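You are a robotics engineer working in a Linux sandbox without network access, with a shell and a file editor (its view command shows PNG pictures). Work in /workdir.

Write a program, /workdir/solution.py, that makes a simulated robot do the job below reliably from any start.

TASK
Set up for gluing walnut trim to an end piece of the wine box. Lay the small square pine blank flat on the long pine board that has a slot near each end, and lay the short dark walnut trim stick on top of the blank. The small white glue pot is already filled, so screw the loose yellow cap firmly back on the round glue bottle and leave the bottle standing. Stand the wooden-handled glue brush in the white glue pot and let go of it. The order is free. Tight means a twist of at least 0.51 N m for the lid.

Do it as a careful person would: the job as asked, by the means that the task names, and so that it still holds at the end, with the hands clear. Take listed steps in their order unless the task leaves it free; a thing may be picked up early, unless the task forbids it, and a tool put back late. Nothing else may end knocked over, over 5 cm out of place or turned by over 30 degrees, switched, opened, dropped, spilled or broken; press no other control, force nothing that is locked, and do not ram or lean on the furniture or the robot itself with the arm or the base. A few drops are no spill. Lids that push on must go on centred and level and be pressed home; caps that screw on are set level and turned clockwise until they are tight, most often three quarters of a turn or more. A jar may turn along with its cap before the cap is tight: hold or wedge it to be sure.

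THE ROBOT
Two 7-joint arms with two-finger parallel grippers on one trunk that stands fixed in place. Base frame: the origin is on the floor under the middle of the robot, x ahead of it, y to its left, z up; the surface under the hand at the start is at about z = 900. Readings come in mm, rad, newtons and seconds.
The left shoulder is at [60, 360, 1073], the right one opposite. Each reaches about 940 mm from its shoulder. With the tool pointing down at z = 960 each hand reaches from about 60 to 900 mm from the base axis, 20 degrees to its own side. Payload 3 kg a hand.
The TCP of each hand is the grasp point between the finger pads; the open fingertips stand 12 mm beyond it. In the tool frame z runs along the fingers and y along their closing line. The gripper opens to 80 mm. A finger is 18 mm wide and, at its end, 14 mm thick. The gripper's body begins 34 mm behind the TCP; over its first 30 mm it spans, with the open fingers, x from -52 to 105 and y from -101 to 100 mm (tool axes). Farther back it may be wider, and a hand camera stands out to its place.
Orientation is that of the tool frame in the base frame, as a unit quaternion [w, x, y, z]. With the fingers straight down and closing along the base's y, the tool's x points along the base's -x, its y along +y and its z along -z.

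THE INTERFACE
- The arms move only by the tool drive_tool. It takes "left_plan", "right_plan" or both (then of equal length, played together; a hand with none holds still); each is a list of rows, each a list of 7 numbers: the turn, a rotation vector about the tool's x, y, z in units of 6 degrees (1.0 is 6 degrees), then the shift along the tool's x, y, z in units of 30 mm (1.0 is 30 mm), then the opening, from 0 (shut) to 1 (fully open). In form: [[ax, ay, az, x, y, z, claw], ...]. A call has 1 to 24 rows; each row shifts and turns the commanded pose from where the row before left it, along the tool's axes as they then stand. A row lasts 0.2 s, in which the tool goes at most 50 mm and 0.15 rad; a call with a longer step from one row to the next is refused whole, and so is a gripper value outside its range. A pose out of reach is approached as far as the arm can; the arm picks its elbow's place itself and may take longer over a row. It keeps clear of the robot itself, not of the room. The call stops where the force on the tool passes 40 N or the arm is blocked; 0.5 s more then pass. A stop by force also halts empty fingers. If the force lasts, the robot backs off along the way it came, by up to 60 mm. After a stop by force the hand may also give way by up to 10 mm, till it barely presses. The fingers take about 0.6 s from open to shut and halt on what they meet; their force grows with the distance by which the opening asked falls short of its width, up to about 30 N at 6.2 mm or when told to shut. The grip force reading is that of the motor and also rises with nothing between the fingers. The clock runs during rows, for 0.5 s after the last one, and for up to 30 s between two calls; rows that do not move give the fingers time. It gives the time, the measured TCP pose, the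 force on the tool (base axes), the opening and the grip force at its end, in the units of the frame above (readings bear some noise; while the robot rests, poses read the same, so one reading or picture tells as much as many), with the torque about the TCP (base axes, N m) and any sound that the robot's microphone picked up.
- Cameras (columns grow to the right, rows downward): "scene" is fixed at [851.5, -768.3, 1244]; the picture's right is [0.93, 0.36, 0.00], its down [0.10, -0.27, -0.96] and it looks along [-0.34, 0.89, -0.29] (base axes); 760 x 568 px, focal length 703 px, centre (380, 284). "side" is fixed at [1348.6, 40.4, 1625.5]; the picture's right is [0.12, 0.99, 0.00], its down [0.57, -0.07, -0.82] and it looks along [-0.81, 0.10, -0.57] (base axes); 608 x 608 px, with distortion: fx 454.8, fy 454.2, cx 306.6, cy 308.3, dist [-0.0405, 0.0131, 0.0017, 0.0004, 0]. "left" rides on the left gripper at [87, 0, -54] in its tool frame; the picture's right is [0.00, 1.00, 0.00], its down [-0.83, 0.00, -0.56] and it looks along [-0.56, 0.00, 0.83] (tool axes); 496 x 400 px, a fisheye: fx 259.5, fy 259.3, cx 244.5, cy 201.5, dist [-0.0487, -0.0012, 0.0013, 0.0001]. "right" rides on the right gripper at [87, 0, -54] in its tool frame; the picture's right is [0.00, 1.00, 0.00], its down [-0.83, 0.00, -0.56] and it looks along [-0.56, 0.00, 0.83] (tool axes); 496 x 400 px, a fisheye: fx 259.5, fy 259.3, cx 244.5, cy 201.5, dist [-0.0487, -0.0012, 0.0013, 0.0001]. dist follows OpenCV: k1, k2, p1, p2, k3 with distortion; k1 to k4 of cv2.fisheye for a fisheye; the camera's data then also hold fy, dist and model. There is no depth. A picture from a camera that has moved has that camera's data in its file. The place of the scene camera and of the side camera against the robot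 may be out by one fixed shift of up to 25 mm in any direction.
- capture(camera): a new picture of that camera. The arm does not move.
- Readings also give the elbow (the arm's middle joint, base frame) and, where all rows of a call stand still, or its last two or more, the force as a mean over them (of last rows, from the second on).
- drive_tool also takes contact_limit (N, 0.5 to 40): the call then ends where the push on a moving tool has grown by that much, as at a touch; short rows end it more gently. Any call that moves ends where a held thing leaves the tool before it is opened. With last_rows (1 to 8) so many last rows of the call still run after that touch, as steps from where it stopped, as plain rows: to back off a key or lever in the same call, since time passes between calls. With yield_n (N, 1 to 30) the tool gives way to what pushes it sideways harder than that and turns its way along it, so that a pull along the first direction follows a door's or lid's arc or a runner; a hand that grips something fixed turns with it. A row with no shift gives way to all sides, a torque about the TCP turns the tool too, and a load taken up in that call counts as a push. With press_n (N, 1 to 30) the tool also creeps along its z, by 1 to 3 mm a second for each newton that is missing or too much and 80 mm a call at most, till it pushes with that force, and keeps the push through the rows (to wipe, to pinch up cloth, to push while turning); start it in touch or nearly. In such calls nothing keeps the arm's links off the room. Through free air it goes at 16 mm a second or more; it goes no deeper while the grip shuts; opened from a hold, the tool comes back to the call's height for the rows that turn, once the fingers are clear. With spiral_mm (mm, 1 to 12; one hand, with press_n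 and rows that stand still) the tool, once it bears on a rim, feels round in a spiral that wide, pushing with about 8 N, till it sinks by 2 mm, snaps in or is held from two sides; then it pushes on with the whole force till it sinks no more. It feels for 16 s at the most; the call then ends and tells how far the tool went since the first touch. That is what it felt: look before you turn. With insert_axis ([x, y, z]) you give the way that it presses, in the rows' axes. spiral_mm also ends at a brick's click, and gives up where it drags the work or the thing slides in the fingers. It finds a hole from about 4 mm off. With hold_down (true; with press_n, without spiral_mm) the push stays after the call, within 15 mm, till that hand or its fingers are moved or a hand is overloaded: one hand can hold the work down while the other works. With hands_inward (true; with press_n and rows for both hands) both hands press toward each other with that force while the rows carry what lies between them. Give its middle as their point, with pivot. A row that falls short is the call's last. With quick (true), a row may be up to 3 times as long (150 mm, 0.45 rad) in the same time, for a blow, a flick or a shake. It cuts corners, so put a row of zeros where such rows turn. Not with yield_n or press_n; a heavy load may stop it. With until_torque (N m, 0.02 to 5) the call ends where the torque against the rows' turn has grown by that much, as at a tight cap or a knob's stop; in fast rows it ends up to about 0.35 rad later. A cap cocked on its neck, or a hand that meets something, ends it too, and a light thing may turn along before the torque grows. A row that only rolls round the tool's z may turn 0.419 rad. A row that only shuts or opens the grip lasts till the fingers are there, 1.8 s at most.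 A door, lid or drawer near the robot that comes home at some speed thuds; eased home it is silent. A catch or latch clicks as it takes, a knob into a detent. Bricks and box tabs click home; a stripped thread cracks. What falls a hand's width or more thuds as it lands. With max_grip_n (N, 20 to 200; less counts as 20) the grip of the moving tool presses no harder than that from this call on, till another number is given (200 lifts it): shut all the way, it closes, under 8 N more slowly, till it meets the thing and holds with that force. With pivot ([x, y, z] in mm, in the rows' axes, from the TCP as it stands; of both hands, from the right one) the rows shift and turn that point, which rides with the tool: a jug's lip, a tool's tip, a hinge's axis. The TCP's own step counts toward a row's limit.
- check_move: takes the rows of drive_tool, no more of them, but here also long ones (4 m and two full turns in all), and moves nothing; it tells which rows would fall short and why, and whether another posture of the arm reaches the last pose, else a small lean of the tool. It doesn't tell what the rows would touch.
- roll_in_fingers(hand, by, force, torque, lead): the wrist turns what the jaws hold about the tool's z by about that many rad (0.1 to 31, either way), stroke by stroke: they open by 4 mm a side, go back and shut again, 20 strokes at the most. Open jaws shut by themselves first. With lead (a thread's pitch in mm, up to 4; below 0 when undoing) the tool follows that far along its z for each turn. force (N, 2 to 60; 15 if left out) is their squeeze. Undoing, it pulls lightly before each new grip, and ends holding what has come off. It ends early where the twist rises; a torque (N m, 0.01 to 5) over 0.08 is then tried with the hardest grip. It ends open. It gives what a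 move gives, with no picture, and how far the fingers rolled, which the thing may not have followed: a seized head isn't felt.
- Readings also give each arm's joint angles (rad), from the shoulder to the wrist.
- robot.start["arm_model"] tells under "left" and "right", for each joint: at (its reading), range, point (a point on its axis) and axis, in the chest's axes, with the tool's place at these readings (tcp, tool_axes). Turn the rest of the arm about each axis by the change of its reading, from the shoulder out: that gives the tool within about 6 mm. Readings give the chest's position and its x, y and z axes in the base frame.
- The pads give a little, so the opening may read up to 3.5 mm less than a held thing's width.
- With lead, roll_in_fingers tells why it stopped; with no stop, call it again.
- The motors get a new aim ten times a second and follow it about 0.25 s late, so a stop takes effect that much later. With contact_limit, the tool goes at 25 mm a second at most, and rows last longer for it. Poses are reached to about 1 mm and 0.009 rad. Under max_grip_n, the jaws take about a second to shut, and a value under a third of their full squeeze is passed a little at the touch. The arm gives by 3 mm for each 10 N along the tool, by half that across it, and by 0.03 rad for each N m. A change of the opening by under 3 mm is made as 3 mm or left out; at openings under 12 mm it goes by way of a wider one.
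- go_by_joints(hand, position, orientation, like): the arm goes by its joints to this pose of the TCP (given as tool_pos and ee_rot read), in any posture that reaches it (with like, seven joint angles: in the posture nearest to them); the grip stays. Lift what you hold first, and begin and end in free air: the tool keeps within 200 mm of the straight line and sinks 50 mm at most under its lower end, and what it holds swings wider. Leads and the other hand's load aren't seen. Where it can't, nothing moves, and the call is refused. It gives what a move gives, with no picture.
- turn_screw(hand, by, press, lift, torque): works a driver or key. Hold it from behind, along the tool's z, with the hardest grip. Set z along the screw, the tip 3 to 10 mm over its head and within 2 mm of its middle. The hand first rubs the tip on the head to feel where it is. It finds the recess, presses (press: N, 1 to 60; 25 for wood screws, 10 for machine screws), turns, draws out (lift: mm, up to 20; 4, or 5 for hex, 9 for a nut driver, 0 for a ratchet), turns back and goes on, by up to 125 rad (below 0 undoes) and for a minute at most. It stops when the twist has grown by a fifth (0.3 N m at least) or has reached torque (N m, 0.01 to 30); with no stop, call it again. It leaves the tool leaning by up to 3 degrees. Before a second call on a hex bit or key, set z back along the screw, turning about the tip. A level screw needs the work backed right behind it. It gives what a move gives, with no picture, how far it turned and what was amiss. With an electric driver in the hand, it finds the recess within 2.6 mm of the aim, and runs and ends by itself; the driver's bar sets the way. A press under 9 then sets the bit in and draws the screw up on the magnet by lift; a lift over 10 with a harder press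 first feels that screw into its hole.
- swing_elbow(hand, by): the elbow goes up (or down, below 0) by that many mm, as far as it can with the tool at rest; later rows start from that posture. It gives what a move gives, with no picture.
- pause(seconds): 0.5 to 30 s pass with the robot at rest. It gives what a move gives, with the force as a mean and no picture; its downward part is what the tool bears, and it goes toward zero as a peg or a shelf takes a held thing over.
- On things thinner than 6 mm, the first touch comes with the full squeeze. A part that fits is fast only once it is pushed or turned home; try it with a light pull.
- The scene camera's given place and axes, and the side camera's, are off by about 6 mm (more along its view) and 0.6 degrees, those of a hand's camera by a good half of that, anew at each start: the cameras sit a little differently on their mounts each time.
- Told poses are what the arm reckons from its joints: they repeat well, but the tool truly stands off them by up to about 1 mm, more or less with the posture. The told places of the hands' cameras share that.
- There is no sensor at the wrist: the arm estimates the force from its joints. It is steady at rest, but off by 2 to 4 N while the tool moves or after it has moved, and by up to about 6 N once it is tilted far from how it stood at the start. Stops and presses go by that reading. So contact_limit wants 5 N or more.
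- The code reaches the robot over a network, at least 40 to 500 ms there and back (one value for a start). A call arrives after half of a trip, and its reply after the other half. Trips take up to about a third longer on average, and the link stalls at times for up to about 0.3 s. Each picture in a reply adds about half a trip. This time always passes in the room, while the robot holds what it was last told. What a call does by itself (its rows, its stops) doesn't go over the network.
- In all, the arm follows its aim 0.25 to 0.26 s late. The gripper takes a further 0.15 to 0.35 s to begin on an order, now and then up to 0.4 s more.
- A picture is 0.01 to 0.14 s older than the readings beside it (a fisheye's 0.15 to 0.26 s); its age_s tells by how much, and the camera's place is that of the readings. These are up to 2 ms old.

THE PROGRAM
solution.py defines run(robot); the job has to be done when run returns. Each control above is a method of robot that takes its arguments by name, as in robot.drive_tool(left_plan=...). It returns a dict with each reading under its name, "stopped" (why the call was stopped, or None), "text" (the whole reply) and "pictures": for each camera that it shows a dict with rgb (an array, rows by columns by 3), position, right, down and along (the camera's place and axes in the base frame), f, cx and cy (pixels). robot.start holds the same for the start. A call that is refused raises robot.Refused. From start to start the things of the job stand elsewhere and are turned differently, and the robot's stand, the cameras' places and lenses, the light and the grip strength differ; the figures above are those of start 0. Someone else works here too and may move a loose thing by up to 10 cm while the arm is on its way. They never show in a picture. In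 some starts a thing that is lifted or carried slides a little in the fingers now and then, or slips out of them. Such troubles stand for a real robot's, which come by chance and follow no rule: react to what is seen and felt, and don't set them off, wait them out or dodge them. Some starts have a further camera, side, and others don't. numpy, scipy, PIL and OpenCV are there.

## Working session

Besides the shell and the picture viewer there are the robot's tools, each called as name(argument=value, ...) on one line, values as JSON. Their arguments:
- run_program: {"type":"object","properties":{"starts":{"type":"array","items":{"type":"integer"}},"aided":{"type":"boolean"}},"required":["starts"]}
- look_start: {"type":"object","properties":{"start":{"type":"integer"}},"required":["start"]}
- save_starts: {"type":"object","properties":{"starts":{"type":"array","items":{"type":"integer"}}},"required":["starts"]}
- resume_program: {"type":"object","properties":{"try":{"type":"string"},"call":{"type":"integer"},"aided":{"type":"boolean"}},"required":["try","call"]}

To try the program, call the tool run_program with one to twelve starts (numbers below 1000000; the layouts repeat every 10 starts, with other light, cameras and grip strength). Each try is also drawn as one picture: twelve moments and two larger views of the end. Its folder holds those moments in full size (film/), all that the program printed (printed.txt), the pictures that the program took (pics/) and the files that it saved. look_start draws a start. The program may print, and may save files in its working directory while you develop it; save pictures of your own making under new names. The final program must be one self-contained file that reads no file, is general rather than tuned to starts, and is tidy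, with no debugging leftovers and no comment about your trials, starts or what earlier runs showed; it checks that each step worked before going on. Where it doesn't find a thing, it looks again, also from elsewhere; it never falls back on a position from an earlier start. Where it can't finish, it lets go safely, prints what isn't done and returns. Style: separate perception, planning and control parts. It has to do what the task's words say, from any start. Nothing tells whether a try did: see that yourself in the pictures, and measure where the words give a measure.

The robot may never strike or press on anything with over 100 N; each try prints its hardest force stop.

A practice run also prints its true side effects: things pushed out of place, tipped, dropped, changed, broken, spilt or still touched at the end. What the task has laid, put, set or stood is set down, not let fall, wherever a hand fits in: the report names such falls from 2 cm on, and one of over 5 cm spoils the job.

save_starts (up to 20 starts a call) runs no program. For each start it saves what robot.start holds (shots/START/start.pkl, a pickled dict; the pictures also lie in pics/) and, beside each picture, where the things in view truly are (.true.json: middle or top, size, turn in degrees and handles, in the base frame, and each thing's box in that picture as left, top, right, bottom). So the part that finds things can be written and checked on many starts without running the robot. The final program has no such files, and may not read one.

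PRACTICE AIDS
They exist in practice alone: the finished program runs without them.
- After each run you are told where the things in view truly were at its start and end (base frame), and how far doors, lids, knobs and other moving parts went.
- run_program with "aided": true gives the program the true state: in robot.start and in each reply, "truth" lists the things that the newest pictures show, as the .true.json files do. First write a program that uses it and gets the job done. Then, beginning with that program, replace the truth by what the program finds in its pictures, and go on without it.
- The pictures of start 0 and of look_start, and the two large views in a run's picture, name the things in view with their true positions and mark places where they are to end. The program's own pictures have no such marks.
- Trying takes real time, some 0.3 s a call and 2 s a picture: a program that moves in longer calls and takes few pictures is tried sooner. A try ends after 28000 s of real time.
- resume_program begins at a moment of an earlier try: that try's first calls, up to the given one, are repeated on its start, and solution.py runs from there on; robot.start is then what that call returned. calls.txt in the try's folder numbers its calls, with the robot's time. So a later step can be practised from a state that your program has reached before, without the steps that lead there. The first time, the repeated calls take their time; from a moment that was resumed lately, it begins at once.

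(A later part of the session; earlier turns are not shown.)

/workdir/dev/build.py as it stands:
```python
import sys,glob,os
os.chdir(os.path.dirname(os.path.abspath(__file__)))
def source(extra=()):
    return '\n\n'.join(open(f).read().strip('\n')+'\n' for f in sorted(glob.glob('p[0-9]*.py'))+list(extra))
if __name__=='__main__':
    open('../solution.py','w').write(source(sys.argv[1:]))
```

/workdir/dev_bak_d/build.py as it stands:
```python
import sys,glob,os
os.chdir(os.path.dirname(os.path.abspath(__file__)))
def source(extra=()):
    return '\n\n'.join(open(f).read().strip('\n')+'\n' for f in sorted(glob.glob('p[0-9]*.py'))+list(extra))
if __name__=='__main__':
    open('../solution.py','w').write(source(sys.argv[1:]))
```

```bash
cd /workdir/dev; cat p6_ways.py; cat e8.py e9.py mk9.sh dbg.py
```

```text
# ---------------------------------------------------------------- planning: the ways of doing each step

ENTRY = 1160.0
CAP_GRIP, CAP_SEAT = 17.0, 154.5
STROKE = 110.0
OVERHANG, BITE = 27.0, 18.0
SIDEWAYS = np.array([0.0, 1.0, 0.0])


def eye_over(point, yaw, tilt=0.0, distance=0.0):
    """The tool's pose whose camera looks at a point from a distance, `tilt` away from straight down towards `yaw`."""
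    pose = Pose.down(np.zeros(3), yaw, 34 - tilt)
    camera = pose @ CAMERA
    return pose.shifted(point - camera.p - camera.R[:, 2] * distance)


def pitched(point, yaw, pitch):
    """A frame whose x points towards `yaw` and dips by `pitch`."""
    return Pose(np.asarray(point, float), turn(UP, yaw) @ turn(SIDEWAYS, pitch))


def load_of(thing, tool):
    """A thing as points in the frame of the tool that holds it."""
    length, width, height = thing.size
    if thing.name in ROUND:
        skin = [heading(angle) * length / 2 + UP * z for angle in range(0, 360, 30)
                for z in np.linspace(0, height, int(height / 25) + 2)]
    else:
        skin = box_skin([-length / 2, -width / 2, 0], [length / 2, width / 2, height], 20)
    return with_radius(tool.local(thing.frame.carry(skin)), 0)


@dataclass(frozen=True)
class Grip:
    """How the fingers come down on a thing, in the thing's frame."""
    yaw: float
    lean: float
    opening: float
    along: float = 0.0
    cost: float = 0.0

    def pose(self, thing):
        lowest = 1.5 + 12 * np.cos(np.radians(self.lean)) + 9 * abs(np.sin(np.radians(self.lean)))
        height = {"cap": CAP_GRIP, "bottle": 161.0, "capped bottle": 166.0}.get(thing.name, lowest)
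        return thing.frame @ Pose.down([self.along, 0, height], self.yaw, self.lean)


def grips(name, leans=(0, -18, 18, -30, 30)):
    if name in ROUND:
        return [Grip(yaw, lean, 60, 0, abs(lean) / 25) for yaw in range(0, 360, 30) for lean in leans]
    return [Grip(yaw, lean, WIDTHS[name] + play, along, abs(lean) / 25 + abs(along) / 25 + (22 - play) / 20)
            for yaw in (0, 180) for lean in leans for play in (22, 11) for along in (0, -25, 25, -45)]


BRUSH_GRIPS = [Grip(yaw, lean, WIDTHS["brush"] + play, along, cost + (22 - play) / 20 + abs(along + 50) / 30)
               for yaw, lean, cost in ((0, -10, 0), (0, 0, 0), (0, -20, 0.6), (180, 10, 0.8), (180, 0, 0.8), (180, 20, 1.4))
               for play in (22, 11) for along in (-50, -66, -25)]
LOW_CARRY = 14.0


def carries(weight=1.0):
    """Higher and wider ways to carry a thing: ((rise, bulge), cost)."""
    return tuple(((rise, bulge), weight * ((rise - LOW_CARRY) / 100 + abs(bulge) / 200))
                 for rise, bulge in ((50, 0), (LOW_CARRY, 130), (LOW_CARRY, -130), (110, 0), (50, 180), (50, -180), (190, 0)))


def midway(start, end, bulge, height):
    across = np.cross(UP, end - start)
    return at_height((start + end) / 2 + bulge * across / (np.linalg.norm(across) + 1e-6), height)


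class Ways:
    """Lists the plans for each step; the planner picks among them."""

    def __init__(self, planner):
        self.planner = planner

    @property
    def things(self):
        return self.planner.space.things

    def entry(self, hand, pose, height=ENTRY):
        """A stop in free air over a pose, drawn in towards the shoulder if it is far out."""
        outward = at_height(pose.p - self.planner.arms[hand].shoulder, 0)
        inward = unit(outward) * max(0, np.linalg.norm(outward) - 620) * 0.5
        return Stop(Pose(at_height(pose.p - inward, max(height, pose.p[2] + 20)), pose.R))

    @staticmethod
    def surveys(hand, eye, yaw):
        return [Plan(hand, partial(dict, eye=Stop(eye_over(eye, yaw + swing, tilt))), abs(swing) / 60 + tilt / 30)
                for swing in range(-135, 181, 45) for tilt in (0, 15)]

    @staticmethod
    def looks(point, yaw):
        """Ways to look at a point from free air, best towards `yaw`."""
        return [Plan(hand, partial(dict, eye=Stop(eye_over(point, yaw + swing, tilt, 330 / np.cos(np.radians(tilt))))),
                     abs(swing) / 40 + abs(tilt - 22) / 25)
                for hand in HANDS for swing in range(-150, 181, 30) for tilt in (22, 8, 36)]

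    def dips(self, hand, side):
        """Ways to bring the hand low over bare bench for a picture, the camera looking to one side of the arm."""
        bench, shoulder, plans = self.planner.space.bench, self.planner.arms[hand].shoulder, []
        spots = bench.grid.points(BENCH)[bench.bare]
        inland = ndimage.distance_transform_edt(bench.bare, bench.grid.cell)[bench.bare]
        costs = np.abs(np.linalg.norm((spots - shoulder)[:, :2], axis=1) - 560) / 2 - np.minimum(inland, 120)
        for rank in range(4):
            spot = spots[costs.argmin()]
            costs[np.linalg.norm(spots - spot, axis=1) < 90] = np.inf
            for swing, height in itertools.product(range(-60, 61, 30), (100, 170)):
                pose = Pose.down(spot + UP * height, bearing(spot - shoulder) + 90 * side + swing)
                plans.append(Plan(hand, partial(dict, entry=self.entry(hand, pose), low=Stop(pose)),
                                  3 * rank + abs(swing) / 60 + height / 100))
        return plans

    def picking(self, hand, name, grip):
        pose = grip.pose(self.things[name])
        hover = pose.backed(75).shifted(-pose.R[:, 0] * (45 if name in ROUND else 0))
        return {"entry": self.entry(hand, hover), "hover": Stop(hover),
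                "above": Stop(pose.backed(30), grip.opening, (name,)), "grip": Stop(pose, grip.opening, (name,))}

    def moving(self, hand, name, grip, place, rise=LOW_CARRY, bulge=0):
        """Picks a thing up and sets it down as `place()` tells."""
        stops = self.picking(hand, name, grip)
        thing, goal, pose = self.things[name], place(), stops["grip"].pose
        in_thing = thing.frame.inverse() @ pose
        held = partial(Stop, opening=WIDTHS[thing.name], touching=(name,), load=load_of(thing, pose))
        height = max(thing.underside()[:, 2].max(), goal.foot[2]) + rise
        via = pitched(midway(thing.foot, goal.foot, bulge, height), thing.yaw + wrap(goal.yaw - thing.yaw) / 2, 0)
        down = goal.frame @ in_thing
        resting = (name, *supports(self.things, goal))
        return stops | {"lift": held(pose.raised(height - thing.foot[2]), touching=contacts(self.things, thing)),
                        "via": held(via @ in_thing),
                        "over": held(down.raised(height - goal.foot[2])),
                        "set": held(down, touching=resting),
                        "away": Stop(down.backed(50), grip.opening, resting)}

    def moves(self, name, places):
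        """Ways to bring a thing to one of the places, each given as (function, cost)."""
        return [Plan(hand, partial(self.moving, hand, name, grip, place), grip.cost + cost, carries(3 if name == "bottle" else 1))
                for hand in HANDS for grip in grips(name) for place, cost in places]

    def spare_places(self, name):
        """Roomy places on the bench for a thing that has to be moved first, in turn handy for both arms and for each."""
        space, thing = self.planner.space, self.things[name]
        spots = space.bench.grid.points(BENCH + 8)[::4, ::4][space.bench.bare[::4, ::4]]
        with space.supposing(**{name: None}):
            room = np.minimum(space.room(spots[:, None], 0), space.bench.depth(spots) + 20) - thing.size[0] / 2
            from_bottle = self.things["bottle"].distance(spots) if "bottle" in self.things else np.inf
        costs = (np.maximum(70 - room, 0) / 40 + np.maximum(170 - from_bottle, 0) / 40
                 + np.linalg.norm(spots - thing.foot, axis=1) / 400)
        costs[(room < 20) | (space.bench.depth(spots) < 55)] = np.inf
        left, right = (np.maximum(np.abs(np.linalg.norm((spots - arm.shoulder)[:, :2], axis=1) - 520) - 100, 0) / 80
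                       for arm in self.planner.arms.values())
        for reach in [left + right, left, right] * 5:
            best = (costs + reach).argmin()
            if costs[best] + reach[best] < 6:
                costs[np.linalg.norm(spots - spots[best], axis=1) < 110] = np.inf
                yield Thing(thing.name, at_height(spots[best], BENCH), thing.yaw)

    def trim_layings(self):
        def on_blank(yaw):
            return Thing("trim", self.things["blank"].top, self.things["blank"].yaw + yaw)

        swing = self.things["blank"].yaw - self.things["trim"].yaw
        return self.moves("trim", [(partial(on_blank, yaw), abs(wrap(swing + yaw)) / 200 + yaw % 90 / 100)
                                   for yaw in range(0, 360, 45)])

    def standing(self, hand, grip, facing, rise=LOW_CARRY, bulge=0):
        """Picks the brush up by its handle and stands it on its bristles, its upper side towards `facing`."""
        stops = self.picking(hand, "brush", grip)
        brush, pot, pose = self.things["brush"], self.things["pot"], stops["grip"].pose
        tip = brush.frame @ Pose(brush.size * [0.5, 0, 0.5], np.eye(3))
        in_tip = tip.inverse() @ pose
        held = partial(Stop, opening=WIDTHS["brush"], touching=("brush",), load=load_of(brush, pose))
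        near = pot.top + UP * 18 + heading(facing) * 70
        start, swing = tip.p + UP * (rise + 10), wrap(facing - brush.yaw)
        via = midway(start, near, bulge, max(start[2], near[2] - 15))
        down = pitched(pot.foot + UP * POT_FLOOR, facing, 90) @ in_tip
        return stops | {"lift": held(pose.raised(rise + 10), touching=contacts(self.things, brush)),
                        "turning": held(pitched((start + via) / 2, brush.yaw + swing / 2, 15) @ in_tip),
                        "turned": held(pitched(via, facing, 45) @ in_tip),
                        "tipped": held(pitched((via + near) / 2, facing, 80) @ in_tip),
                        "near": held(pitched(near, facing, 90) @ in_tip),
                        "over": held(down.raised(near[2] - pot.foot[2] - POT_FLOOR)),
                        "set": held(down, touching=("brush", "pot")),
                        "away": Stop(down.backed(60), 44, ("brush",))}

    def brush_standings(self):
        if not self.things["brush"].level:
            return []
        outward = {hand: bearing(self.things["pot"].foot - self.planner.arms[hand].shoulder) for hand in HANDS}
        return [Plan(hand, partial(self.standing, hand, grip, facing),
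                     grip.cost + abs(wrap(facing - self.things["brush"].yaw)) / 300, carries())
                for hand in HANDS for grip in BRUSH_GRIPS for facing in range(0, 360, 20) if abs(wrap(facing - outward[hand])) > 50]

    def holding(self, hand, yaw, height):
        """Takes the bottle round its body from the side, the camera uppermost."""
        pose = Pose.facing(self.things["bottle"].foot + UP * height, heading(yaw), UP).backed(3)
        hover = pose.backed(60).raised(190 - height)
        return {"entry": self.entry(hand, hover.backed(20), 1200), "hover": Stop(hover),
                "front": Stop(pose.backed(45), 80, ("bottle",)), "grip": Stop(pose, 80, ("bottle",))}

    def bottle_holdings(self, hands):
        return [Plan(hand, partial(self.holding, hand, yaw, height), (height - 78) / 20)
                for hand in hands for yaw in range(0, 360, 15) for height in (78, 87)]

    def seating(self, yaw, load=NO_LOAD):
        """Seats the cap with the tool towards `yaw` and gives it one stroke."""
        seat = Pose.down(self.things["bottle"].foot + UP * (CAP_SEAT + CAP_GRIP), yaw)
        close = partial(Stop, opening=WIDTHS["cap"], touching=("cap", "bottle", "holder"))
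        return {"near": Stop(seat.raised(52).shifted(-seat.R[:, 0] * 50), WIDTHS["cap"], ("cap",), load),
                "over": close(seat.raised(24)), "seat": close(seat), "wound": close(seat.swung(UP, -STROKE))}

    def regripping(self, hand, yaw):
        """Comes to a cap that sits on the neck already."""
        stops = self.seating(yaw)
        hover = stops.pop("near").pose
        return {"entry": self.entry(hand, hover), "hover": Stop(hover)} | stops

    def regrips(self, hand):
        return [Plan(hand, partial(self.regripping, hand, yaw)) for yaw in range(0, 360, 45)]

    def capping(self, hand, grip, yaw):
        stops = self.picking(hand, "cap", grip)
        cap, pose = self.things["cap"], stops["grip"].pose
        seating = self.seating(yaw, load_of(cap, pose))
        lifted = replace(seating["near"], pose=Pose(at_height(pose.p, seating["near"].pose.p[2]), pose.R))
        return stops | {"lift": replace(lifted, touching=contacts(self.things, cap))} | seating

    def cappings(self, hand):
        return [Plan(hand, partial(self.capping, hand, grip, grip.yaw + swing), abs(swing) / 150)
                for grip in grips("cap", (0,)) for swing in range(-135, 136, 45)]

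    def dragging(self, hand, goal, yaw, lean, bulge=0):
        """Slides the blank to a place with two fingertips pressed on it, halting once short of the bench's edge."""
        blank, bench = self.things["blank"], self.planner.space.bench
        inward = bench.front.R[:, 0]
        end = Pose.down(np.zeros(3), yaw, lean)
        end = end.shifted(goal.top + inward * 7 - end.carry([-9 * np.sign(lean), 0, 12]))
        in_blank = goal.frame.inverse() @ end
        start = blank.frame @ in_blank
        short = goal.frame.shifted(inward * np.clip(min(40, bench.depth(blank.foot)) - bench.depth(goal.foot), 0, None))
        via = pitched(midway(blank.foot, short.p, 0, goal.foot[2]) + inward * bulge, blank.yaw + wrap(goal.yaw - blank.yaw) / 2, 0)
        clear = start.line_to(via @ in_blank, 15 if blank.level else 200, 180)[0]
        pressed = partial(Stop, opening=44, touching=("blank", *supports(self.things, goal)), load=load_of(blank, start))
        leaving = partial(pressed, touching=contacts(self.things, blank))
        return {"entry": self.entry(hand, start.raised(100)), "hover": Stop(start.raised(100)),
                "above": Stop(start.raised(25), 44), "touch": leaving(start), "clear": leaving(clear),
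                "via": pressed(via @ in_blank), "short": pressed(short @ in_blank), "end": pressed(end),
                "away": Stop(end.raised(100), 44, ("blank",))}

    def blank_drags(self, goal, cost=0.0):
        far = np.linalg.norm(goal.foot - self.things["blank"].foot) > 60
        detours = (((60,), 0.6), ((130,), 1.3)) if far and self.things["blank"].level else ()
        return [Plan(hand, partial(self.dragging, hand, goal, goal.yaw + yaw, lean), cost + (lean < 0) / 2, detours)
                for hand in HANDS for yaw in range(0, 360, 30) for lean in (12, -12)]

    def levelling_drags(self):
        """Ways to slide the blank off whatever it leans on."""
        blank, plans = self.things["blank"], []
        for distance, swing in itertools.product((70, 120, 180), (0, -35, 35, -70, 70, -110, 110)):
            foot = at_height(blank.foot + heading(bearing(blank.frame.R[:, 2]) + swing) * distance, BENCH)
            if self.planner.space.bench.depth(foot) > 30:
                plans += self.blank_drags(Thing("blank", foot, blank.yaw), distance / 100 + abs(swing) / 40)
        return plans

    def edge_places(self):
        """Places with the blank jutting over the bench's front edge: (blank, the side that juts out, cost)."""
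        blank, front = self.things["blank"], self.planner.space.bench.front
        askew = np.clip(wrap(blank.yaw - bearing(front.R[:, 0]), 90), -32, 32)
        for shift, skew, side in itertools.product(range(-400, 401, 40), (askew, 0, -15, 15, -30, 30), range(4)):
            yaw = bearing(front.R[:, 0]) + skew
            swing = wrap(yaw - 90 * side - blank.yaw)
            middle = front.carry([-OVERHANG + abs(skew) / 15, front.local(blank.foot)[1] + shift, 0])
            place = Thing("blank", middle + heading(yaw) * blank.size[side % 2] / 2, blank.yaw + swing)
            if abs(swing) <= 55:
                yield place, side, abs(shift) / 200 + abs(swing) / 35 + abs(skew) / 35

    def taking(self, hand, blank, side, roll):
        """Takes the blank by its faces on the side that juts out."""
        inward = heading(blank.yaw + 90 * side)
        middle = (blank.foot + blank.top) / 2
        pose = Pose.facing(middle + inward * (BITE - 12 - blank.size[side % 2] / 2), inward, roll * np.cross(UP, inward))
        if not blank.level or blank.foot[2] > BENCH + 2 or self.planner.space.bench.depth(pose.carry([[-9, 0, 12], [9, 0, 12]])).max() > -2:
            return None
        hover = pose.backed(70).raised(110)
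        return {"entry": self.entry(hand, hover, 1200), "hover": Stop(hover),
                "front": Stop(pose.backed(45), 48, ("blank",)), "grip": Stop(pose, 48, ("blank",)),
                "lift": Stop(pose.raised(8), WIDTHS["blank"], ("blank",), load_of(blank, pose))}

    def edge_takings(self):
        return [Plan(hand, partial(self.taking, hand, place, side, roll), cost)
                for place, side, cost in self.edge_places() for hand in HANDS for roll in (1, -1)]

    def laying(self, hand, side, roll, quarter, rise=LOW_CARRY, bulge=0):
        """Takes the blank, stands its far edge on the board and lets it down on the lower finger."""
        blank, board = self.things["blank"], self.things["board"]
        stops = self.taking(hand, blank, side, roll)
        if stops is None:
            return None
        yaw, length = blank.yaw + 90 * side, blank.size[side % 2]
        edge = pitched(blank.foot + heading(yaw) * length / 2, yaw, 0)
        in_edge = edge.inverse() @ stops["grip"].pose
        facing = board.yaw + 90 * quarter
        rest = board.top + heading(facing) * (length / 2 - 14)
        height = board.top[2] + rise
        carried = {"tipping": (edge.p + UP * 12, yaw, 22), "tipped": (at_height(edge.p, height), yaw, 45),
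                   "via": (midway(edge.p, rest, bulge, height), yaw + wrap(facing - yaw) / 2, 45),
                   "over": (at_height(rest, height), facing, 45)}
        stops |= {name: replace(stops["lift"], pose=pitched(*each) @ in_edge) for name, each in carried.items()}
        down = pitched(rest + UP * 0.5, facing, 42) @ in_edge
        stops["set"] = replace(stops["lift"], pose=down, touching=("blank", "board"))
        slopes = 42 - np.degrees(np.arcsin((80 - WIDTHS["blank"]) / 2 / length)), np.degrees(np.arcsin(22 / length))
        ledge, low_ledge = (pitched(rest, facing, slope).carry([-length, 0, 0]) for slope in slopes)
        steep = down.swung(np.cross(UP, heading(facing)), 20, ledge)
        low = steep.shifted(low_ledge - ledge)
        out = low.shifted(-heading(facing) * 22)
        opened = {"steep": steep, "low": low, "out": out, "away": out.backed(50)}
        return stops | {name: Stop(each, 80, ("blank", "board")) for name, each in opened.items()}

    def blank_layings(self, hands=HANDS, sides=range(4), rolls=(1, -1)):
        blank, board = self.things["blank"], self.things["board"]
        swings = {(side, quarter): abs(wrap(board.yaw + 90 * (quarter - side) - blank.yaw)) for side in sides for quarter in range(4)}
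        return [Plan(hand, partial(self.laying, hand, side, roll, quarter), swing / 200, carries(1.5))
                for hand in hands for (side, quarter), swing in swings.items() if swing < 140 for roll in rolls]
def run(robot):
    np.set_printoptions(precision=1,suppress=True)
    rig=Rig(robot); h='left'; rig.claws[h]=0
    def B(): return next((x for x in rig.readings.get('truth') or [] if x['name']=='glue brush'),{})
    def Z(): return P.local(np.array(B()['centre'],float))[2]
    def S(): b=B(); return f"z{Z():.0f}t{b['tilt']}"
    P=rig.pose(h); P=P.raised(-1); side=np.cross(UP,-P.R[:,2]); rng=np.random.default_rng(1)
    for n in range(14):
        if n:
            Q=P.backed(8-Z()); rig.move(h,Q,3,.7); rig.jaws(h,19); rig.jaws(h,0); Q=rig.pose(h)
            foot=at_height(B()['centre'],904); aim=P.carry([0,rng.uniform(-2,2),rng.uniform(4,14)])
            rig.move(h,Q.raised(3),2,1); rig.move(h,Q.raised(1.5).swung(side,4,foot).shifted(at_height(aim-foot,0)),2,1)
        w=rig.width(h); rig.jaws(h,w+1.7,8); rig.jaws(h,w+5,3); rig.jaws(h,44); rig.move(h,P,3,1)
        line=[S()]
        if n==0: rig.look(h)
        for depth in range(24,52,3):
            if B()['tilt']<95: break
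            rig.move(h,P.backed(-depth+8),4,2); rig.move(h,P.backed(-depth),1,2); line.append(f'{depth}:{S()}')
        rig.call('pause',seconds=3); rig.move(h,P,4,1); line.append('-> '+S()); print(*line)
        if n==0: rig.look(h)
        if abs(B()['tilt']-90)>4: break
def run(robot):
    np.set_printoptions(precision=1,suppress=True)
    rig=Rig(robot); h='left'; rig.claws[h]=0
    def B(): return next((x for x in rig.readings.get('truth') or [] if x['name']=='glue brush'),{})
    def S(): b=B(); return f"{np.array(P.local(np.array(b['centre'],float))).round().astype(int).tolist()}t{b['tilt']}y{b['yaw']} {b['foot_top_z']} w{rig.width(h)} g{rig.readings[h+'_grasp_force']} z{rig.pose(h).p[2]} F{rig.readings[h+'_ft_force'][2]}"
    P=rig.pose(h); w=rig.width(h)
    for op,val in SCRIPT:
        if op=='z': rig.drive(h,[rig.pose(h).raised(val)])
        if op=='t': rig.drive(h,[rig.pose(h).swung(np.cross(UP,-P.R[:,2]),val)])
        if op=='a': rig.jaws(h,w+val,6)
        if op=='g': rig.jaws(h,0)
        if op=='p': rig.call('pause',seconds=val)
        print(op,val,S())
cd /workdir/dev; python3 build.py e9.py; echo "SCRIPT=[$1]" >> ../solution.py
import pickle as _pk, time as _tm, traceback as _tb
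_NAMES=dict(blank='square pine blank',board='slotted pine board',trim='short walnut trim',bottle='round glue bottle',cap='lid',brush='glue brush',pot='glue pot')
_run=run
GUARD=3000
def run(robot):
    np.set_printoptions(precision=1,suppress=True,linewidth=170)
    log=open('log.txt','w'); truth={}; inh={}; pics=[]; S={}; t0=_tm.time()
    def L(*a): print(f"{S['job'].rig.readings['t']:6.1f}" if 'job' in S else '',*a,file=log,flush=True)
    def wrapm(cls,name,before=None,after=None):
        f=getattr(cls,name)
        def g(self,*a,**k):
            if before: before(self,*a,**k)
            try: r=f(self,*a,**k)
            except Trouble as e:
                if not getattr(e,'told',0): e.told=1; L('!! TROUBLE in',name,e,'pic',len(pics)-1,'call',S['n'])
                raise
            if after: after(self,r,*a,**k)
            return r
        setattr(cls,name,g)
    def called(rig,r,c,**a):
        S['n']=S.get('n',0)+1
        for x in r.get('truth') or []:
            for k,v in _NAMES.items():
                if x['name']==v and 'centre' in x:
                    o=truth.get(k); j=S.get('job'); h=next((h for h,n in j.held.items() if n==k),None) if j else None
                    if h and k!='bottle' or h and 'holder' not in j.things:
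                        P=rig.pose(h); rel=P.local(np.array(x['centre'],float)); 
                        ax=np.degrees(np.arccos(np.clip(P.R[2]@inh[k][1],-1,1)))-x['tilt'] if k in inh else 0
                        if k not in inh: inh[k]=[rel,P.R[2].copy(),0]
                        elif np.linalg.norm(rel-inh[k][0])>2.2 or abs(ax-inh[k][2])>1.5: L('   INHAND',k,'moved',rel-inh[k][0],'tilt off %.1f'%ax,x['centre'],x['yaw'],x['tilt']); inh[k][0]=rel; inh[k][2]=ax
                    else:
                        was=inh.pop(k,None)
                        if o and (was or np.linalg.norm(np.subtract(o['centre'],x['centre']))>2.5 or abs(o['tilt']-x['tilt'])>1): L('   truth',k,x['centre'],x['yaw'],x['tilt'])
                    truth[k]=x
        if c=='capture':
            j=S['job']; pics.append((a['camera'],r['pictures'][a['camera']],rig.width(a['camera']),dict(truth),rig.readings['t'],{k:(t.name,t.foot,t.yaw,t.tilt) for k,t in j.things.items() if k in THINGS}))
        if r.get('stopped'): L('   stopped:',r['stopped'][:150])
        if 'hear' in r['text'] or 'sound' in r['text'].lower(): L('   text:',r['text'][-200:].replace('\n',' '))
    def guard(*a,**k):
        if _tm.time()-t0>GUARD: raise RuntimeError('time guard')
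    wrapm(Rig,'call',before=guard,after=called); wrapm(Planner,'follow',before=guard)
    wrapm(Rig,'swing',after=lambda g,r,h,p,q:r or L('  swing refused',h,g.posture(h).round(2).tolist(),q.round(2).tolist(),g.pose(h).p,p.p,g.pose(other(h)).p))
    def st(rig,h): return f"p={rig.pose(h).p} w={rig.width(h)} F={rig.readings[h+'_ft_force']}"
    def err(j,k):
        t=j.things[k]; s=f"{k} {t.foot} {t.yaw:.0f} s{t.score:.2f}"+('' if t.level else f' tilt {np.array(t.tilt)}')
        if k in truth: s+=f" err {(t.foot-truth[k]['centre'])[:2]} {wrap(t.yaw-truth[k]['yaw'],180) if k not in ROUND else 0:.0f}"
        return s
    def d(p): return 'NONE' if p is None else f"{p.hand} c{p.cost:.1f} "+getattr(getattr(p.draft,'func',None),'__name__','')+' '+' '.join(str((a.yaw,a.lean,a.opening,a.along)) if isinstance(a,Grip) else f'{a:.0f}' if isinstance(a,(int,float)) else '' for a in p.draft.args[1:])
    wrapm(Job,'__init__',after=lambda j,r,*a:S.update(job=j))
    def surveyed(j,r):
        S['survey']=len(pics); L('survey',len(pics),'views, real',round(_tm.time()-t0),'call',S['n'],j.space.bench.front.p,[m.p for m in j.rig.mounts.values()])
        for k in j.things: L('  ',err(j,k))
    wrapm(Job,'survey',after=surveyed)
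    for n in ('cap_bottle','check','return_bottle','lay_blank','lay_trim','stand_brush','let_go','transfer','drag','inspect','sweep','check_brush','seat_cap','screw'):
        if hasattr(Job,n): wrapm(Job,n,before=lambda j,*a,n=n,**k:L('==',n,[x for x in a if isinstance(x,str)],'call',S['n'],'pic',len(pics),'real',round(_tm.time()-t0)))
    wrapm(Job,'inspect',after=lambda j,r,*a,**k:[L('  ',err(j,n),'MISSING' if n in j.missing else '') for n in a])
    wrapm(Job,'begin',after=lambda j,r,*a,**k:(r is None or len(r.stops)>2) and L('  begin',d(r)))
    wrapm(Job,'onward',after=lambda j,r,p,a:r is None and L('  onward fails',a,d(p),j.rig.posture(p.hand).round(2),p.postures[a].round(2)))
    wrapm(Job,'travel',after=lambda j,r,h,g:r or L('  no route',h))
    def watched(j,r,h,exactly=None,*a,**k):
        if exactly: L('  watch pic',len(pics)-1,err(j,exactly))
        for n,(_,foot,*_) in pics[-1][5].items():
            if np.linalg.norm(j.things[n].foot-foot)>6: L('  NOTED pic',len(pics)-1,err(j,n))
    wrapm(Job,'watch',after=watched)
    wrapm(Job,'go',after=lambda j,r,p,*n,**k:len(p.stops)>3 and L('  at',n[-1],st(j.rig,p.hand)))
    wrapm(Job,'grip',after=lambda j,r,h,n,w:L('  grip',n,j.rig.width(h),j.rig.readings[h+'_grasp_force']))
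    wrapm(Rig,'press',after=lambda g,r,h,*a,**k:L('  press',k,st(g,h)))
    wrapm(Rig,'slide',after=lambda g,r,h,*a:L('  slid',r,st(g,h)))
    wrapm(Rig,'lower',after=lambda g,r,h,p:L('  lowered %.1f'%(g.pose(h).p[2]-p.p[2]),st(g,h)))
    wrapm(Job,'remeasure',after=lambda j,r,h,n:L('  remeasure pic',len(pics)-1,r,err(j,n)))
    wrapm(Rig,'touch_down',after=lambda g,r,h,p,*a:L('  touch',r and round(r,1),'gap',np.array(g.pose(h).gap(p)).round(2).tolist()))
    wrapm(Rig,'ease_open',before=lambda g,h:L('  ease',st(g,h),truth.get('brush')),after=lambda g,r,h:L('  eased',truth.get('brush')))
    wrapm(Rig,'twist',after=lambda g,r,h,*a:L('  twist %.2f'%r,'yaw %.0f'%bearing(g.pose(h).R[:,0]),st(g,h)))
    try: _run(robot)
    except Exception: L(_tb.format_exc()); print(_tb.format_exc()[-700:])
    j=S['job']; b=j.space.bench
    L('end real',round(_tm.time()-t0),'twist',j.twist)
    _pk.dump(dict(start={k:v for k,v in robot.start.items() if k!='pictures'},pics=pics,n=S.get('survey'),mounts={h:(m.p,m.R) for h,m in j.rig.mounts.items()},
        bench=b and (b.front.p,b.front.R,b.grid.origin,b.grid.cell,b.grid.shape,b.bare,b.heights,b.plain)),open('state.pkl','wb'))
```

```bash
cd /workdir/dev; sed -i "s/if B()\['tilt'\]<95: break/if B()['tilt']<92: break/; s/range(24,52,3)/range(26,52,2)/" e8.py; python3 build.py e8.py; tail -20 ../solution.py; cat p3_things.py
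```

```text
    np.set_printoptions(precision=1,suppress=True)
    rig=Rig(robot); h='left'; rig.claws[h]=0
    def B(): return next((x for x in rig.readings.get('truth') or [] if x['name']=='glue brush'),{})
    def Z(): return P.local(np.array(B()['centre'],float))[2]
    def S(): b=B(); return f"z{Z():.0f}t{b['tilt']}"
    P=rig.pose(h); P=P.raised(-1); side=np.cross(UP,-P.R[:,2]); rng=np.random.default_rng(1)
    for n in range(14):
        if n:
            Q=P.backed(8-Z()); rig.move(h,Q,3,.7); rig.jaws(h,19); rig.jaws(h,0); Q=rig.pose(h)
            foot=at_height(B()['centre'],904); aim=P.carry([0,rng.uniform(-2,2),rng.uniform(4,14)])
            rig.move(h,Q.raised(3),2,1); rig.move(h,Q.raised(1.5).swung(side,4,foot).shifted(at_height(aim-foot,0)),2,1)
        w=rig.width(h); rig.jaws(h,w+1.7,8); rig.jaws(h,w+5,3); rig.jaws(h,44); rig.move(h,P,3,1)
        line=[S()]
        if n==0: rig.look(h)
        for depth in range(26,52,2):
            if B()['tilt']<92: break
            rig.move(h,P.backed(-depth+8),4,2); rig.move(h,P.backed(-depth),1,2); line.append(f'{depth}:{S()}')
        rig.call('pause',seconds=3); rig.move(h,P,4,1); line.append('-> '+S()); print(*line)
        if n==0: rig.look(h)
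        if abs(B()['tilt']-90)>4: break
# ---------------------------------------------------------------- perception: the things of the job

SIZES = {"blank": (90.0, 100.0, 18.0), "board": (360.0, 100.0, 18.0), "trim": (110.0, 12.0, 10.0),
         "brush": (160.0, 19.0, 11.0), "bottle": (58.0, 58.0, 168.0), "cap": (40.0, 40.0, 20.0),
         "pot": (72.0, 72.0, 40.0), "capped bottle": (58.0, 58.0, 172.0), "upright brush": (24.0, 24.0, 160.0)}
ROUND = ("bottle", "cap", "pot", "capped bottle", "upright brush")
WIDTHS = {"blank": 18.0, "trim": 12.0, "brush": 14.0, "cap": 40.0, "bottle": 36.0, "capped bottle": 40.0}
POT_FLOOR = 4.0
BASES = {"blank": ("board",), "trim": ("board", "blank"), "cap": ("board", "blank"), "brush": ("board", "blank", "pot")}
LEVEL = (0.0, 0.0)
STICK_TILTS = [(0.0, float(sign * pitch)) for sign in (1, -1) for pitch in range(5, 30, 3)]
TILTS = {"trim": STICK_TILTS, "brush": STICK_TILTS + [(0.0, pitch) for pitch in (32.0, 35.0, 38.0)],
         "blank": [tuple(heading(way)[:2] * slope) for way in range(0, 360, 30) for slope in (6, 10, 14, 19)]}


@dataclass(frozen=True)
class Thing:
    """`foot` is the middle of the underside; the brush's yaw points to its bristles; `tilt` is about its own x and y.

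    `matches` tells how well each of the edges that were in view matched the pictures."""
    name: str
    foot: np.ndarray
    yaw: float = 0.0
    tilt: tuple = LEVEL
    matches: tuple = ()

    @property
    def sighted(self):
        return len(self.matches) / len(OUTLINES[self.name])

    @property
    def score(self):
        return float(verdict(self.matches)) if self.matches else 0.0

    @property
    def level(self):
        return self.tilt == LEVEL

    @property
    def size(self):
        return np.array(SIZES[self.name])

    @cached_property
    def frame(self):
        return Pose(self.foot, turn(UP, self.yaw) @ Rotation.from_rotvec(np.radians([*self.tilt, 0])).as_matrix())

    @property
    def top(self):
        return self.frame.carry(UP * self.size[2])

    def underside(self, inset=0.0):
        """Points all over the underside, keeping `inset` from its border."""
        halves = self.size[:2] / 2 - inset
        points = np.dstack(np.meshgrid(*(np.linspace(-half, half, int(half / 2.5) + 2) for half in halves), 0)).reshape(-1, 3)
        return self.frame.carry(points[np.linalg.norm(points, axis=1) <= halves[0]] if self.name in ROUND else points)

    def distance(self, points):
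        """From points to the thing's surface; below zero inside it."""
        beyond = np.abs(self.frame.local(points) - UP * self.size[2] / 2) - self.size / 2
        if self.name in ROUND:
            radial = np.linalg.norm((points - self.foot)[..., :2], axis=-1) - self.size[0] / 2
            beyond = np.stack([radial, beyond[..., 2]], -1)
        return np.linalg.norm(np.maximum(beyond, 0), axis=-1) + np.minimum(beyond.max(-1), 0)


@dataclass(frozen=True)
class Edge:
    """Points along an edge of a thing, in its frame; inside, `cue` is higher than outside by `contrast` at least.

    Where the side under the edge faces the camera and looks alike, the outline lies `drop` lower."""
    points: np.ndarray
    normals: np.ndarray
    cue: int
    contrast: float
    drop: float = 0.0


def straight(start, end, z, *looks):
    """The inside is on the left, seen from above."""
    start, end = at_height(start, z), at_height(end, z)
    count = int(np.clip(np.linalg.norm(end - start) / 7, 3, 14))
    shares = (np.arange(count)[:, None] + 0.8) / (count + 0.6)
    return Edge(start + shares * (end - start), np.tile(unit(np.cross(end - start, UP)), (count, 1)), *looks)


def rectangle(first, last, width, z, *looks):
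    ends = [(first, -width / 2), (last, -width / 2), (last, width / 2), (first, width / 2)]
    return [straight(a, b, z, *looks) for a, b in zip(ends, ends[1:] + ends[:1])]


def circle(radius, z, *looks):
    thirds = np.array([heading(angle) for angle in range(0, 360, 12)]).reshape(3, -1, 3)
    return [Edge(normals * radius + UP * z, normals, *looks) for normals in thirds]


OUTLINES = {
    "board": rectangle(-180, 180, 100, 18, LIGHT, 0.1)
    + [straight((x, -side), (x, side), 18, LIGHT, 0.12) for x, side in ((161, 30), (-161, -30))],
    "blank": rectangle(-45, 45, 100, 18, PINE, 0.12),
    "trim": rectangle(-55, 55, 12, 10, WALNUT, 0.55, 10)[::2] + rectangle(-55, 55, 12, 10, WALNUT, 0.28, 10)[1::2],
    "brush": rectangle(-80, 28, 14, 6, ORANGE, 0.5)[::2] + rectangle(-80, 28, 14, 10, ORANGE, 0.5)[1::2]
    + rectangle(29, 52, 19, 11.5, GREY, 0.25)[1::2],
    "bottle": circle(15.3, 168, LIGHT, -0.4),
    "cap": circle(19.6, 20, YELLOW, 0.5, 20),
    "capped bottle": circle(19.6, 172, YELLOW, 0.4, 20),
    "pot": circle(35.5, 40, GREY, 0.17)}
PADDING = 90
HALF_TURN_ALIKE = ("board", "blank", "trim")
SURE = {"board": 0.7, "bottle": 0.7, "pot": 0.64, "cap": 0.6, "brush": 0.6, "trim": 0.74, "blank": 0.72, "capped bottle": 0.5}


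def verdict(edge_scores):
    """One score from those of the edges: the weakest counts as much as all the others."""
    return (np.mean(edge_scores, 0) + np.min(edge_scores, 0)) / 2


def candidates(plane, name, grid, base, tilt):
    """The places on the grid where the thing's outline fits, the best first; `plane(cue, z)` is a padded picture."""
    height = base - Thing(name, np.zeros(3), 0.0, tilt).underside()[:, 2].min()

    def read(cue, point):
        i, j = np.round(point[:2] / grid.cell).astype(int) + PADDING
        return plane(cue, 2 * round(point[2] / 2))[i:i + grid.shape[0], j:j + grid.shape[1]]

    period = 180 if name in HALF_TURN_ALIKE else 360
    best, yaws = np.full((2, *grid.shape), -1.0)
    for yaw in [0] if name in ROUND else np.arange(0, period, 450 / SIZES[name][0]):
        scores, frame = [], Thing(name, UP * height, yaw, tilt).frame
        for edge in OUTLINES[name]:
            steps = [(read(edge.cue, point - 3 * normal) - read(edge.cue, point + 3 * normal)) / edge.contrast
                     for point, normal in zip(frame.carry(edge.points), edge.normals @ frame.R.T)]
            scores.append(np.nan_to_num(np.clip(steps, -0.5, 1), nan=0.3).mean(0))
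        score = verdict(scores)
        yaws[score > best] = yaw
        best = np.maximum(best, score)
    peaks = np.argwhere(best == ndimage.maximum_filter(best, 9))
    peaks = sorted(map(tuple, peaks), key=lambda peak: -best[peak])[:300 if tilt == LEVEL else 20]
    return [Thing(name, grid.point(peak, height), yaws[peak], tilt, (best[peak],)) for peak in peaks]


def profiles(views, thing, offsets):
    """For each edge, its cue across each of its points, in units of its contrast; NaN where it is hidden."""
    frame = thing.frame

    def sight(view, edge):
        points, normals = frame.carry(edge.points), edge.normals @ frame.R.T
        facing = ((view.pose.p - points) * normals).sum(1) > 0
        lines = (points - UP * edge.drop * facing[:, None])[:, None] + offsets[:, None] * normals[:, None]
        values, seen = view.sample(lines, edge.cue)
        return values / edge.contrast, (seen.all(1) * nearness(view, points))[:, None]

    return [weighted_mean(sight(view, edge) for view in views) for edge in OUTLINES[thing.name]]


def fit(views, thing, reach=5.0):
    """Moves a thing by up to `reach` until its outline lies on the pictures' edges, and scores the match."""
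    edges = OUTLINES[thing.name]
    points, normals = (np.vstack(part) for part in zip(*((edge.points, edge.normals) for edge in edges)))
    arm = np.linalg.norm(points[:, :2], axis=1).max()
    levers = np.column_stack([normals[:, :2], np.cross(points, normals)[:, 2] / arm])
    for span in (reach, reach / 3, 0.6):
        offsets = np.arange(-2 * span - 3, 2 * span + 3.01, 0.25)
        slope = -ndimage.gaussian_filter1d(np.vstack(profiles(views, thing, offsets)), 4, axis=1, order=1) * 16
        sharpness = np.nan_to_num(slope / (1 + np.abs(slope)))
        steps = np.linspace(-span, span, 13)
        moves = np.array(list(itertools.product(steps, steps, [0] if thing.name in ROUND else steps)))
        across = (moves @ levers.T - offsets[0]) / 0.25
        rows = np.broadcast_to(np.arange(len(points)), across.shape)
        x, y, spin = moves[ndimage.map_coordinates(sharpness, [rows, across], order=1).sum(1).argmax()]
        thing = replace(thing, foot=thing.frame.carry([x, y, 0]), yaw=thing.yaw + np.degrees(spin / arm))
    steps = [np.clip(profile[:, 0] - profile[:, 1], -0.5, 1) for profile in profiles(views, thing, np.array([-2.2, 2.2]))]
    seen = [step[np.isfinite(step)] for step in steps]
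    return replace(thing, matches=tuple(each.mean() for each, step in zip(seen, steps) if len(each) > 0.3 * len(step) and len(each) > 1))


def certain(thing, margin=0.0):
    return thing.sighted > 0.65 and thing.score >= SURE[thing.name] + margin


def refuted(thing, below):
    return thing.sighted > 0.3 and np.mean(thing.matches) < below


def supports(things, thing):
    """The level things under a thing's middle that it could rest on."""
    return tuple(name for name in BASES.get(thing.name, ()) if name in things and things[name].level
                 and things[name].distance(at_height(thing.foot, things[name].top[2] - 1)) < 0)


def contacts(things, thing):
    """The things that a thing rests on or leans against."""
    return tuple(name for name, each in things.items() if each.distance(thing.underside()).min() < (1.5 if thing.level else 6))


def plausible(thing, others, bench):
    """Whether the thing would rest on something there, without being inside another; the pot is hollow for the brush."""
    def gap(points, names):
        return min((others[name].distance(points).min() for name in names), default=np.inf)

    solid = [name for name in others if {name, thing.name} != {"brush", "pot"}]
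    if bench.depth(thing.foot) < 0 or gap(thing.underside(5) + UP * 5, solid) < 0:
        return False
    if thing.level:
        return abs(max([BENCH] + [others[name].top[2] for name in supports(others, thing)]) - thing.foot[2]) < 2
    underside = thing.underside()
    return gap(underside[underside[:, 2] > np.percentile(underside[:, 2], 35)], others) < 3


def merit(thing):
    return thing.score * (thing.sighted > 0.65) - 0.05 * (not thing.level)


def search(views, name, grid, others, bench, tilts=(LEVEL,)):
    """The best match for a thing anywhere on the grid, on the bench or on the other things."""
    @cache
    def plane(cue, z):
        return np.pad(blend(views, grid.points(z), cue), PADDING, constant_values=np.nan)

    bases = [others[each] for each in BASES.get(name, ()) if each in others and others[each].level]
    guesses = []
    for base, tilt in itertools.product({BENCH} | {each.top[2] for each in bases}, tilts):
        if tilt == LEVEL or base < BENCH + (20 if name == "trim" else 1):
            guesses += itertools.islice((guess for guess in candidates(plane, name, grid, base, tilt) if plausible(guess, others, bench)), 6)
    found = [fit(views, guess) for guess in sorted(guesses, key=lambda guess: -guess.score)[:20]]
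    return max(found, key=merit, default=Thing(name, np.zeros(3)))


def handle_shows(view, pot):
    """Whether the brush's handle rises straight out of the pot, as a bar of its colour."""
    sideways = unit(np.cross(UP, view.pose.p - pot.foot))
    across, heights = np.meshgrid(np.arange(-36.0, 37.0), np.arange(70.0, 155.0, 3.0))
    colour, seen = view.sample(pot.foot + across[..., None] * sideways + heights[..., None] * UP, ORANGE)
    rows = seen.all(1)
    if rows.sum() < 12:
        return False
    bar = ndimage.uniform_filter1d(colour[rows], 7, axis=1)
    contrast = np.clip((bar[:, 14:-14] - np.maximum(bar[:, :-28], bar[:, 28:])) / 0.4, 0, 1)
    return contrast.mean(0).max() > 0.5
```

resume_program(try="028_start203", call=446, aided=true)

```text
start 203: the program ran to its end; ended at 1200 s after 244 calls; force stops 0; side effects: none; picture: runs/040_start203/film.png
truly, at the start (base frame, mm): square pine blank middle [600.0, -40.0, 909.0], turned 2.0 degrees; pine board face top [791.0, 84.0, 918.0], turned -85.0 degrees; short walnut trim middle [604.0, -165.0, 905.0], turned 72.0 degrees; round glue bottle middle [566.0, 95.0, 984.0], turned -54.0 degrees; glue brush middle [707.0, 435.0, 905.0], turned -10.0 degrees; glue pot top [836.0, 331.0, 904.0], turned 149.0 degrees; lid middle [700.0, 300.0, 910.0], turned -90.0 degrees; glue pot middle [836.0, 331.0, 920.0], turned 149.0 degrees
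truly, at the end (base frame, mm): square pine blank middle [790.0, 82.0, 927.0], turned -85.0 degrees; pine board face top [791.0, 84.0, 918.0], turned -85.0 degrees; short walnut trim middle [790.0, 83.0, 941.0], turned 5.0 degrees; round glue bottle middle [566.0, 95.0, 984.0], turned -54.0 degrees; glue brush middle [871.0, 261.0, 909.0], turned 157.0 degrees; glue pot top [836.0, 331.0, 904.0], turned 149.0 degrees; black stand middle [3170.0, -1791.0, 457.0], turned -90.0 degrees; glue pot middle [836.0, 331.0, 920.0], turned 149.0 degrees; sanding block middle [860.0, 465.0, 915.0], turned 0.0 degrees; tape measure middle [1030.0, 320.0, 933.0], turned -20.0 degrees; slotted pine board middle [791.0, 84.0, 909.0], turned -85.0 degrees; sanding disc middle [1003.0, 590.0, 1025.0], turned to 0.0 degrees (shut 0.0, open 360.0); lid middle [566.0, 95.0, 1062.0], turned 15.0 degrees; pine wine box middle [1045.0, 50.0, 956.0], turned -90.0 degrees; wine bottle middle [1200.0, 330.0, 1050.0], turned -80.0 degrees; sliding box lid middle [1045.0, 37.0, 1000.0], slid to 0.0 (shut 0.0, open 330.0)
truly, parts that move: sanding disc turns from 0 (shut) to 360 (open) degrees: 0 at the start, 0 to 0 on the way, 0 at the end; sliding box lid slides from 0 (shut) to 330 (open) mm: 0 at the start, 0 to 0 on the way, 0 at the end
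z-12t104 26:z2t94 28:z3t93 30:z8t89 -> z7t90
z-8t106 26:z5t97 28:z6t96 30:z7t95 32:z8t94 34:z10t93 36:z16t88 -> z14t90
z-10t106 26:z6t96 28:z6t95 30:z6t95 32:z8t94 34:z9t93 36:z16t88 -> z88t90
z88t90 -> z88t90
z88t90 -> z88t90
z88t90 -> z88t90
z88t90 -> z88t90
z88t90 -> z88t90
z88t90 -> z88t90
z88t90 -> z88t90
z88t90 -> z88t90
z88t90 -> z88t90
z88t90 -> z88t90
z88t90 -> z88t90
```

```bash
cd /workdir/runs; for r in 029 030 031 032 033 034 035 036 037; do echo "== $r"; head -12 ${r}_start203/printed.txt | cut -c1-170; done
```

```text
== 029
{'name': 'glue brush', 'centre': [833.0, 331.0, 985.0], 'size': [160.0, 19.0, 11.0], 'yaw': 92.0, 'tilt': 90, 'foot_top_z': [905.0, 1066.0]}
[829.7, 337.6, 1036.4] [0.353, 0.613, -0.356, 0.61] 13.1 33.1 [304.1, -651.2, 1329.9] 79.9
== 030
start 731.7 [833.0, 331.0, 985.0] 92.0 90 [905.0, 1066.0] [829.7, 337.6, 1036.4] 13.1 33.1 [0.0, 0.3, -4.0]
1.7 733.4 [824.0, 348.0, 983.0] -60.0 104 [904.0, 1062.0] [829.8, 337.6, 1036.4] 15.1 0.1 [0.0, 0.3, -3.9]
1.7 734.6 [824.0, 348.0, 983.0] -60.0 104 [904.0, 1062.0] [829.8, 337.6, 1036.4] 15.1 0.0 [0.0, 0.3, -3.9]
1.7 735.8 [824.0, 348.0, 983.0] -60.0 104 [904.0, 1062.0] [829.8, 337.6, 1036.4] 15.1 0.1 [0.1, 0.3, -3.8]
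1.7 736.9 [824.0, 348.0, 983.0] -60.0 104 [904.0, 1062.0] [829.8, 337.6, 1036.4] 15.1 0.1 [0.1, 0.3, -3.9]
5 738.1 [824.0, 348.0, 983.0] -60.0 104 [904.0, 1062.0] [829.8, 337.6, 1036.4] 18.2 0.1 [0.1, 0.3, -3.8]
5 739.3 [824.0, 348.0, 983.0] -60.0 104 [904.0, 1062.0] [829.8, 337.6, 1036.4] 18.2 0.2 [0.1, 0.3, -3.8]
12 740.5 [824.0, 348.0, 983.0] -60.0 104 [904.0, 1062.0] [829.8, 337.6, 1036.4] 25.0 0.1 [0.1, 0.3, -3.8]
31 741.7 [824.0, 348.0, 983.0] -60.0 104 [904.0, 1062.0] [829.8, 337.6, 1036.4] 44.1 0.1 [0.1, 0.2, -3.8]
== 031
asis [-51, 0, 8]t90 w 13.1 -> 15.1 [-53, 0, -12]t104
    push 30 [-52, 0, 10]t88 -> [-52, 0, 8]t90
g1.2 a1.7 t0 [-51, 0, 7]t90 w 13.1 -> 15.1 [-52, 0, 7]t90
g0.3 a1.7 t0 [-52, 0, 7]t90 w 13.1 -> 15.1 [-52, 0, 7]t90
g0 a1.7 t0 [-52, 1, 7]t90 w 13.1 -> 15.1 [-52, 0, 8]t90
g1.2 a1.0 t0 [-51, 0, 8]t90 w 13.1 -> 14.0 [-52, 0, 8]t90
g1.2 a5 t0 [-50, 0, 7]t90 w 13.1 -> 18.2 [-52, 0, 7]t90
g1.2 a1.7 t0 [-51, 0, 8]t90 w 13.1 -> 15.1 [-52, 0, 7]t90
g0.3 a1.7 t0 [-52, 0, 8]t90 w 13.1 -> 15.1 [-52, 0, 8]t90
g0 a1.7 t0 [-52, 0, 8]t90 w 13.1 -> 15.1 [-52, 0, 8]t90
g1.2 a1.0 t0 [-51, 0, 7]t90 w 13.1 -> 14.0 [-52, 0, 7]t90
g1.2 a5 t0 [-51, -1, 7]t90 w 13.1 -> 18.2 [-52, -1, 7]t90
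== 032
z 1 [-49, 0, 8]t90y86.0 [906.0, 1067.0] w13.1 g32.5 z1037.5 F-4.4
p 1 [-50, 0, 8]t90y87.0 [906.0, 1067.0] w13.1 g32.6 z1037.4 F-4.3
z -1 [-51, 0, 8]t90y86.0 [905.0, 1066.0] w13.1 g33.6 z1036.4 F-3.4
p 1 [-51, 0, 8]t90y87.0 [905.0, 1066.0] w13.1 g33.4 z1036.5 F-3.5
a 1.7 [-53, 0, -12]t104y-60.0 [904.0, 1062.0] w15.1 g0.0 z1036.5 F-3.3
a 5 [-53, 0, -12]t104y-60.0 [904.0, 1062.0] w18.2 g0.1 z1036.4 F-3.3
== 033
a 0.6 [-52, 0, 3]t93y-58.0 [904.0, 1065.0] w14.0 g0.1 z1036.4 F-3.8
a 3.7 [-53, 0, -12]t104y-60.0 [904.0, 1062.0] w17.1 g0.1 z1036.4 F-3.8
a 7 [-53, 0, -12]t104y-60.0 [904.0, 1062.0] w20.2 g0.0 z1036.4 F-3.8
== 034
z -0.5 [-50, 0, 8]t90y87.0 [905.0, 1066.0] w13.1 g32.9 z1036.7 F-4.0
z -0.5 [-51, 0, 8]t90y88.0 [904.0, 1065.0] w13.1 g33.0 z1035.7 F-3.7
p 1 [-51, 0, 8]t90y87.0 [904.0, 1065.0] w13.1 g33.8 z1035.7 F-3.7
a 0.6 [-53, 0, -12]t104y-60.0 [904.0, 1062.0] w14.0 g0.0 z1035.7 F-3.6
p 2 [-53, 0, -12]t104y-60.0 [904.0, 1062.0] w14.0 g0.0 z1035.7 F-3.5
a 3.7 [-53, 0, -12]t104y-60.0 [904.0, 1062.0] w17.1 g0.0 z1035.7 F-3.5
== 035
z 4 [-46, 0, 8]t90y82.0 [910.0, 1070.0] w13.1 g32.5 z1041.0 F-4.1
a 0.3 [-52, 0, 8]t90y29.0 [904.0, 1065.0] w13.9 g2.7 z1040.6 F-3.8
p 2 [-52, 0, 8]t90y29.0 [904.0, 1065.0] w13.9 g3.0 z1040.6 F-3.7
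g 0 [-52, 0, 8]t90y30.0 [904.0, 1065.0] w13.1 g31.1 z1040.6 F-3.7
z -1 [-52, 0, 8]t90y25.0 [904.0, 1064.0] w13.1 g30.8 z1040.6 F-1.6
z -1 [-52, 0, 8]t90y18.0 [904.0, 1064.0] w13.1 g31.5 z1040.5 F0.5
z -1 [-52, 0, 8]t90y13.0 [904.0, 1064.0] w13.1 g30.6 z1040.5 F2.1
z -1 [-52, 0, 8]t90y8.0 [904.0, 1064.0] w13.1 g31.1 z1040.5 F3.8
a 1.7 [-52, 0, 8]t90y134.0 [904.0, 1064.0] w15.1 g0.1 z1040.3 F-3.8
== 036
a 0.1 [-52, 0, 3]t93y-58.0 [904.0, 1065.0] w13.3 g32.5 z1036.4 F-3.7
p 2 [-52, 0, 3]t93y-58.0 [904.0, 1065.0] w13.5 g32.6 z1036.4 F-3.8
a 3.2 [-53, 0, -12]t104y-60.0 [904.0, 1062.0] w16.6 g0.2 z1036.3 F-3.9
a 7 [-53, 0, -12]t104y-60.0 [904.0, 1062.0] w20.5 g0.1 z1036.4 F-3.8
== 037
z -2 [-52, 0, 8]t90y82.0 [904.0, 1065.0] w13.1 g32.5 z1035.2 F-1.5
z -1 [-52, 0, 8]t90y79.0 [904.0, 1065.0] w13.1 g33.1 z1035.2 F-0.6
z -1 [-52, 0, 8]t90y75.0 [904.0, 1064.0] w13.1 g33.8 z1035.2 F1.0
z -1 [-52, 0, 8]t90y70.0 [904.0, 1064.0] w13.1 g33.1 z1035.1 F2.7
p 1 [-52, 0, 8]t90y65.0 [904.0, 1064.0] w13.1 g32.3 z1035.1 F2.7
a 1.7 [-53, 1, -12]t104y-60.0 [904.0, 1062.0] w15.1 g0.1 z1035.0 F-3.4
a 7 [-53, 1, -12]t104y-60.0 [904.0, 1062.0] w20.2 g0.1 z1035.0 F-3.5
```

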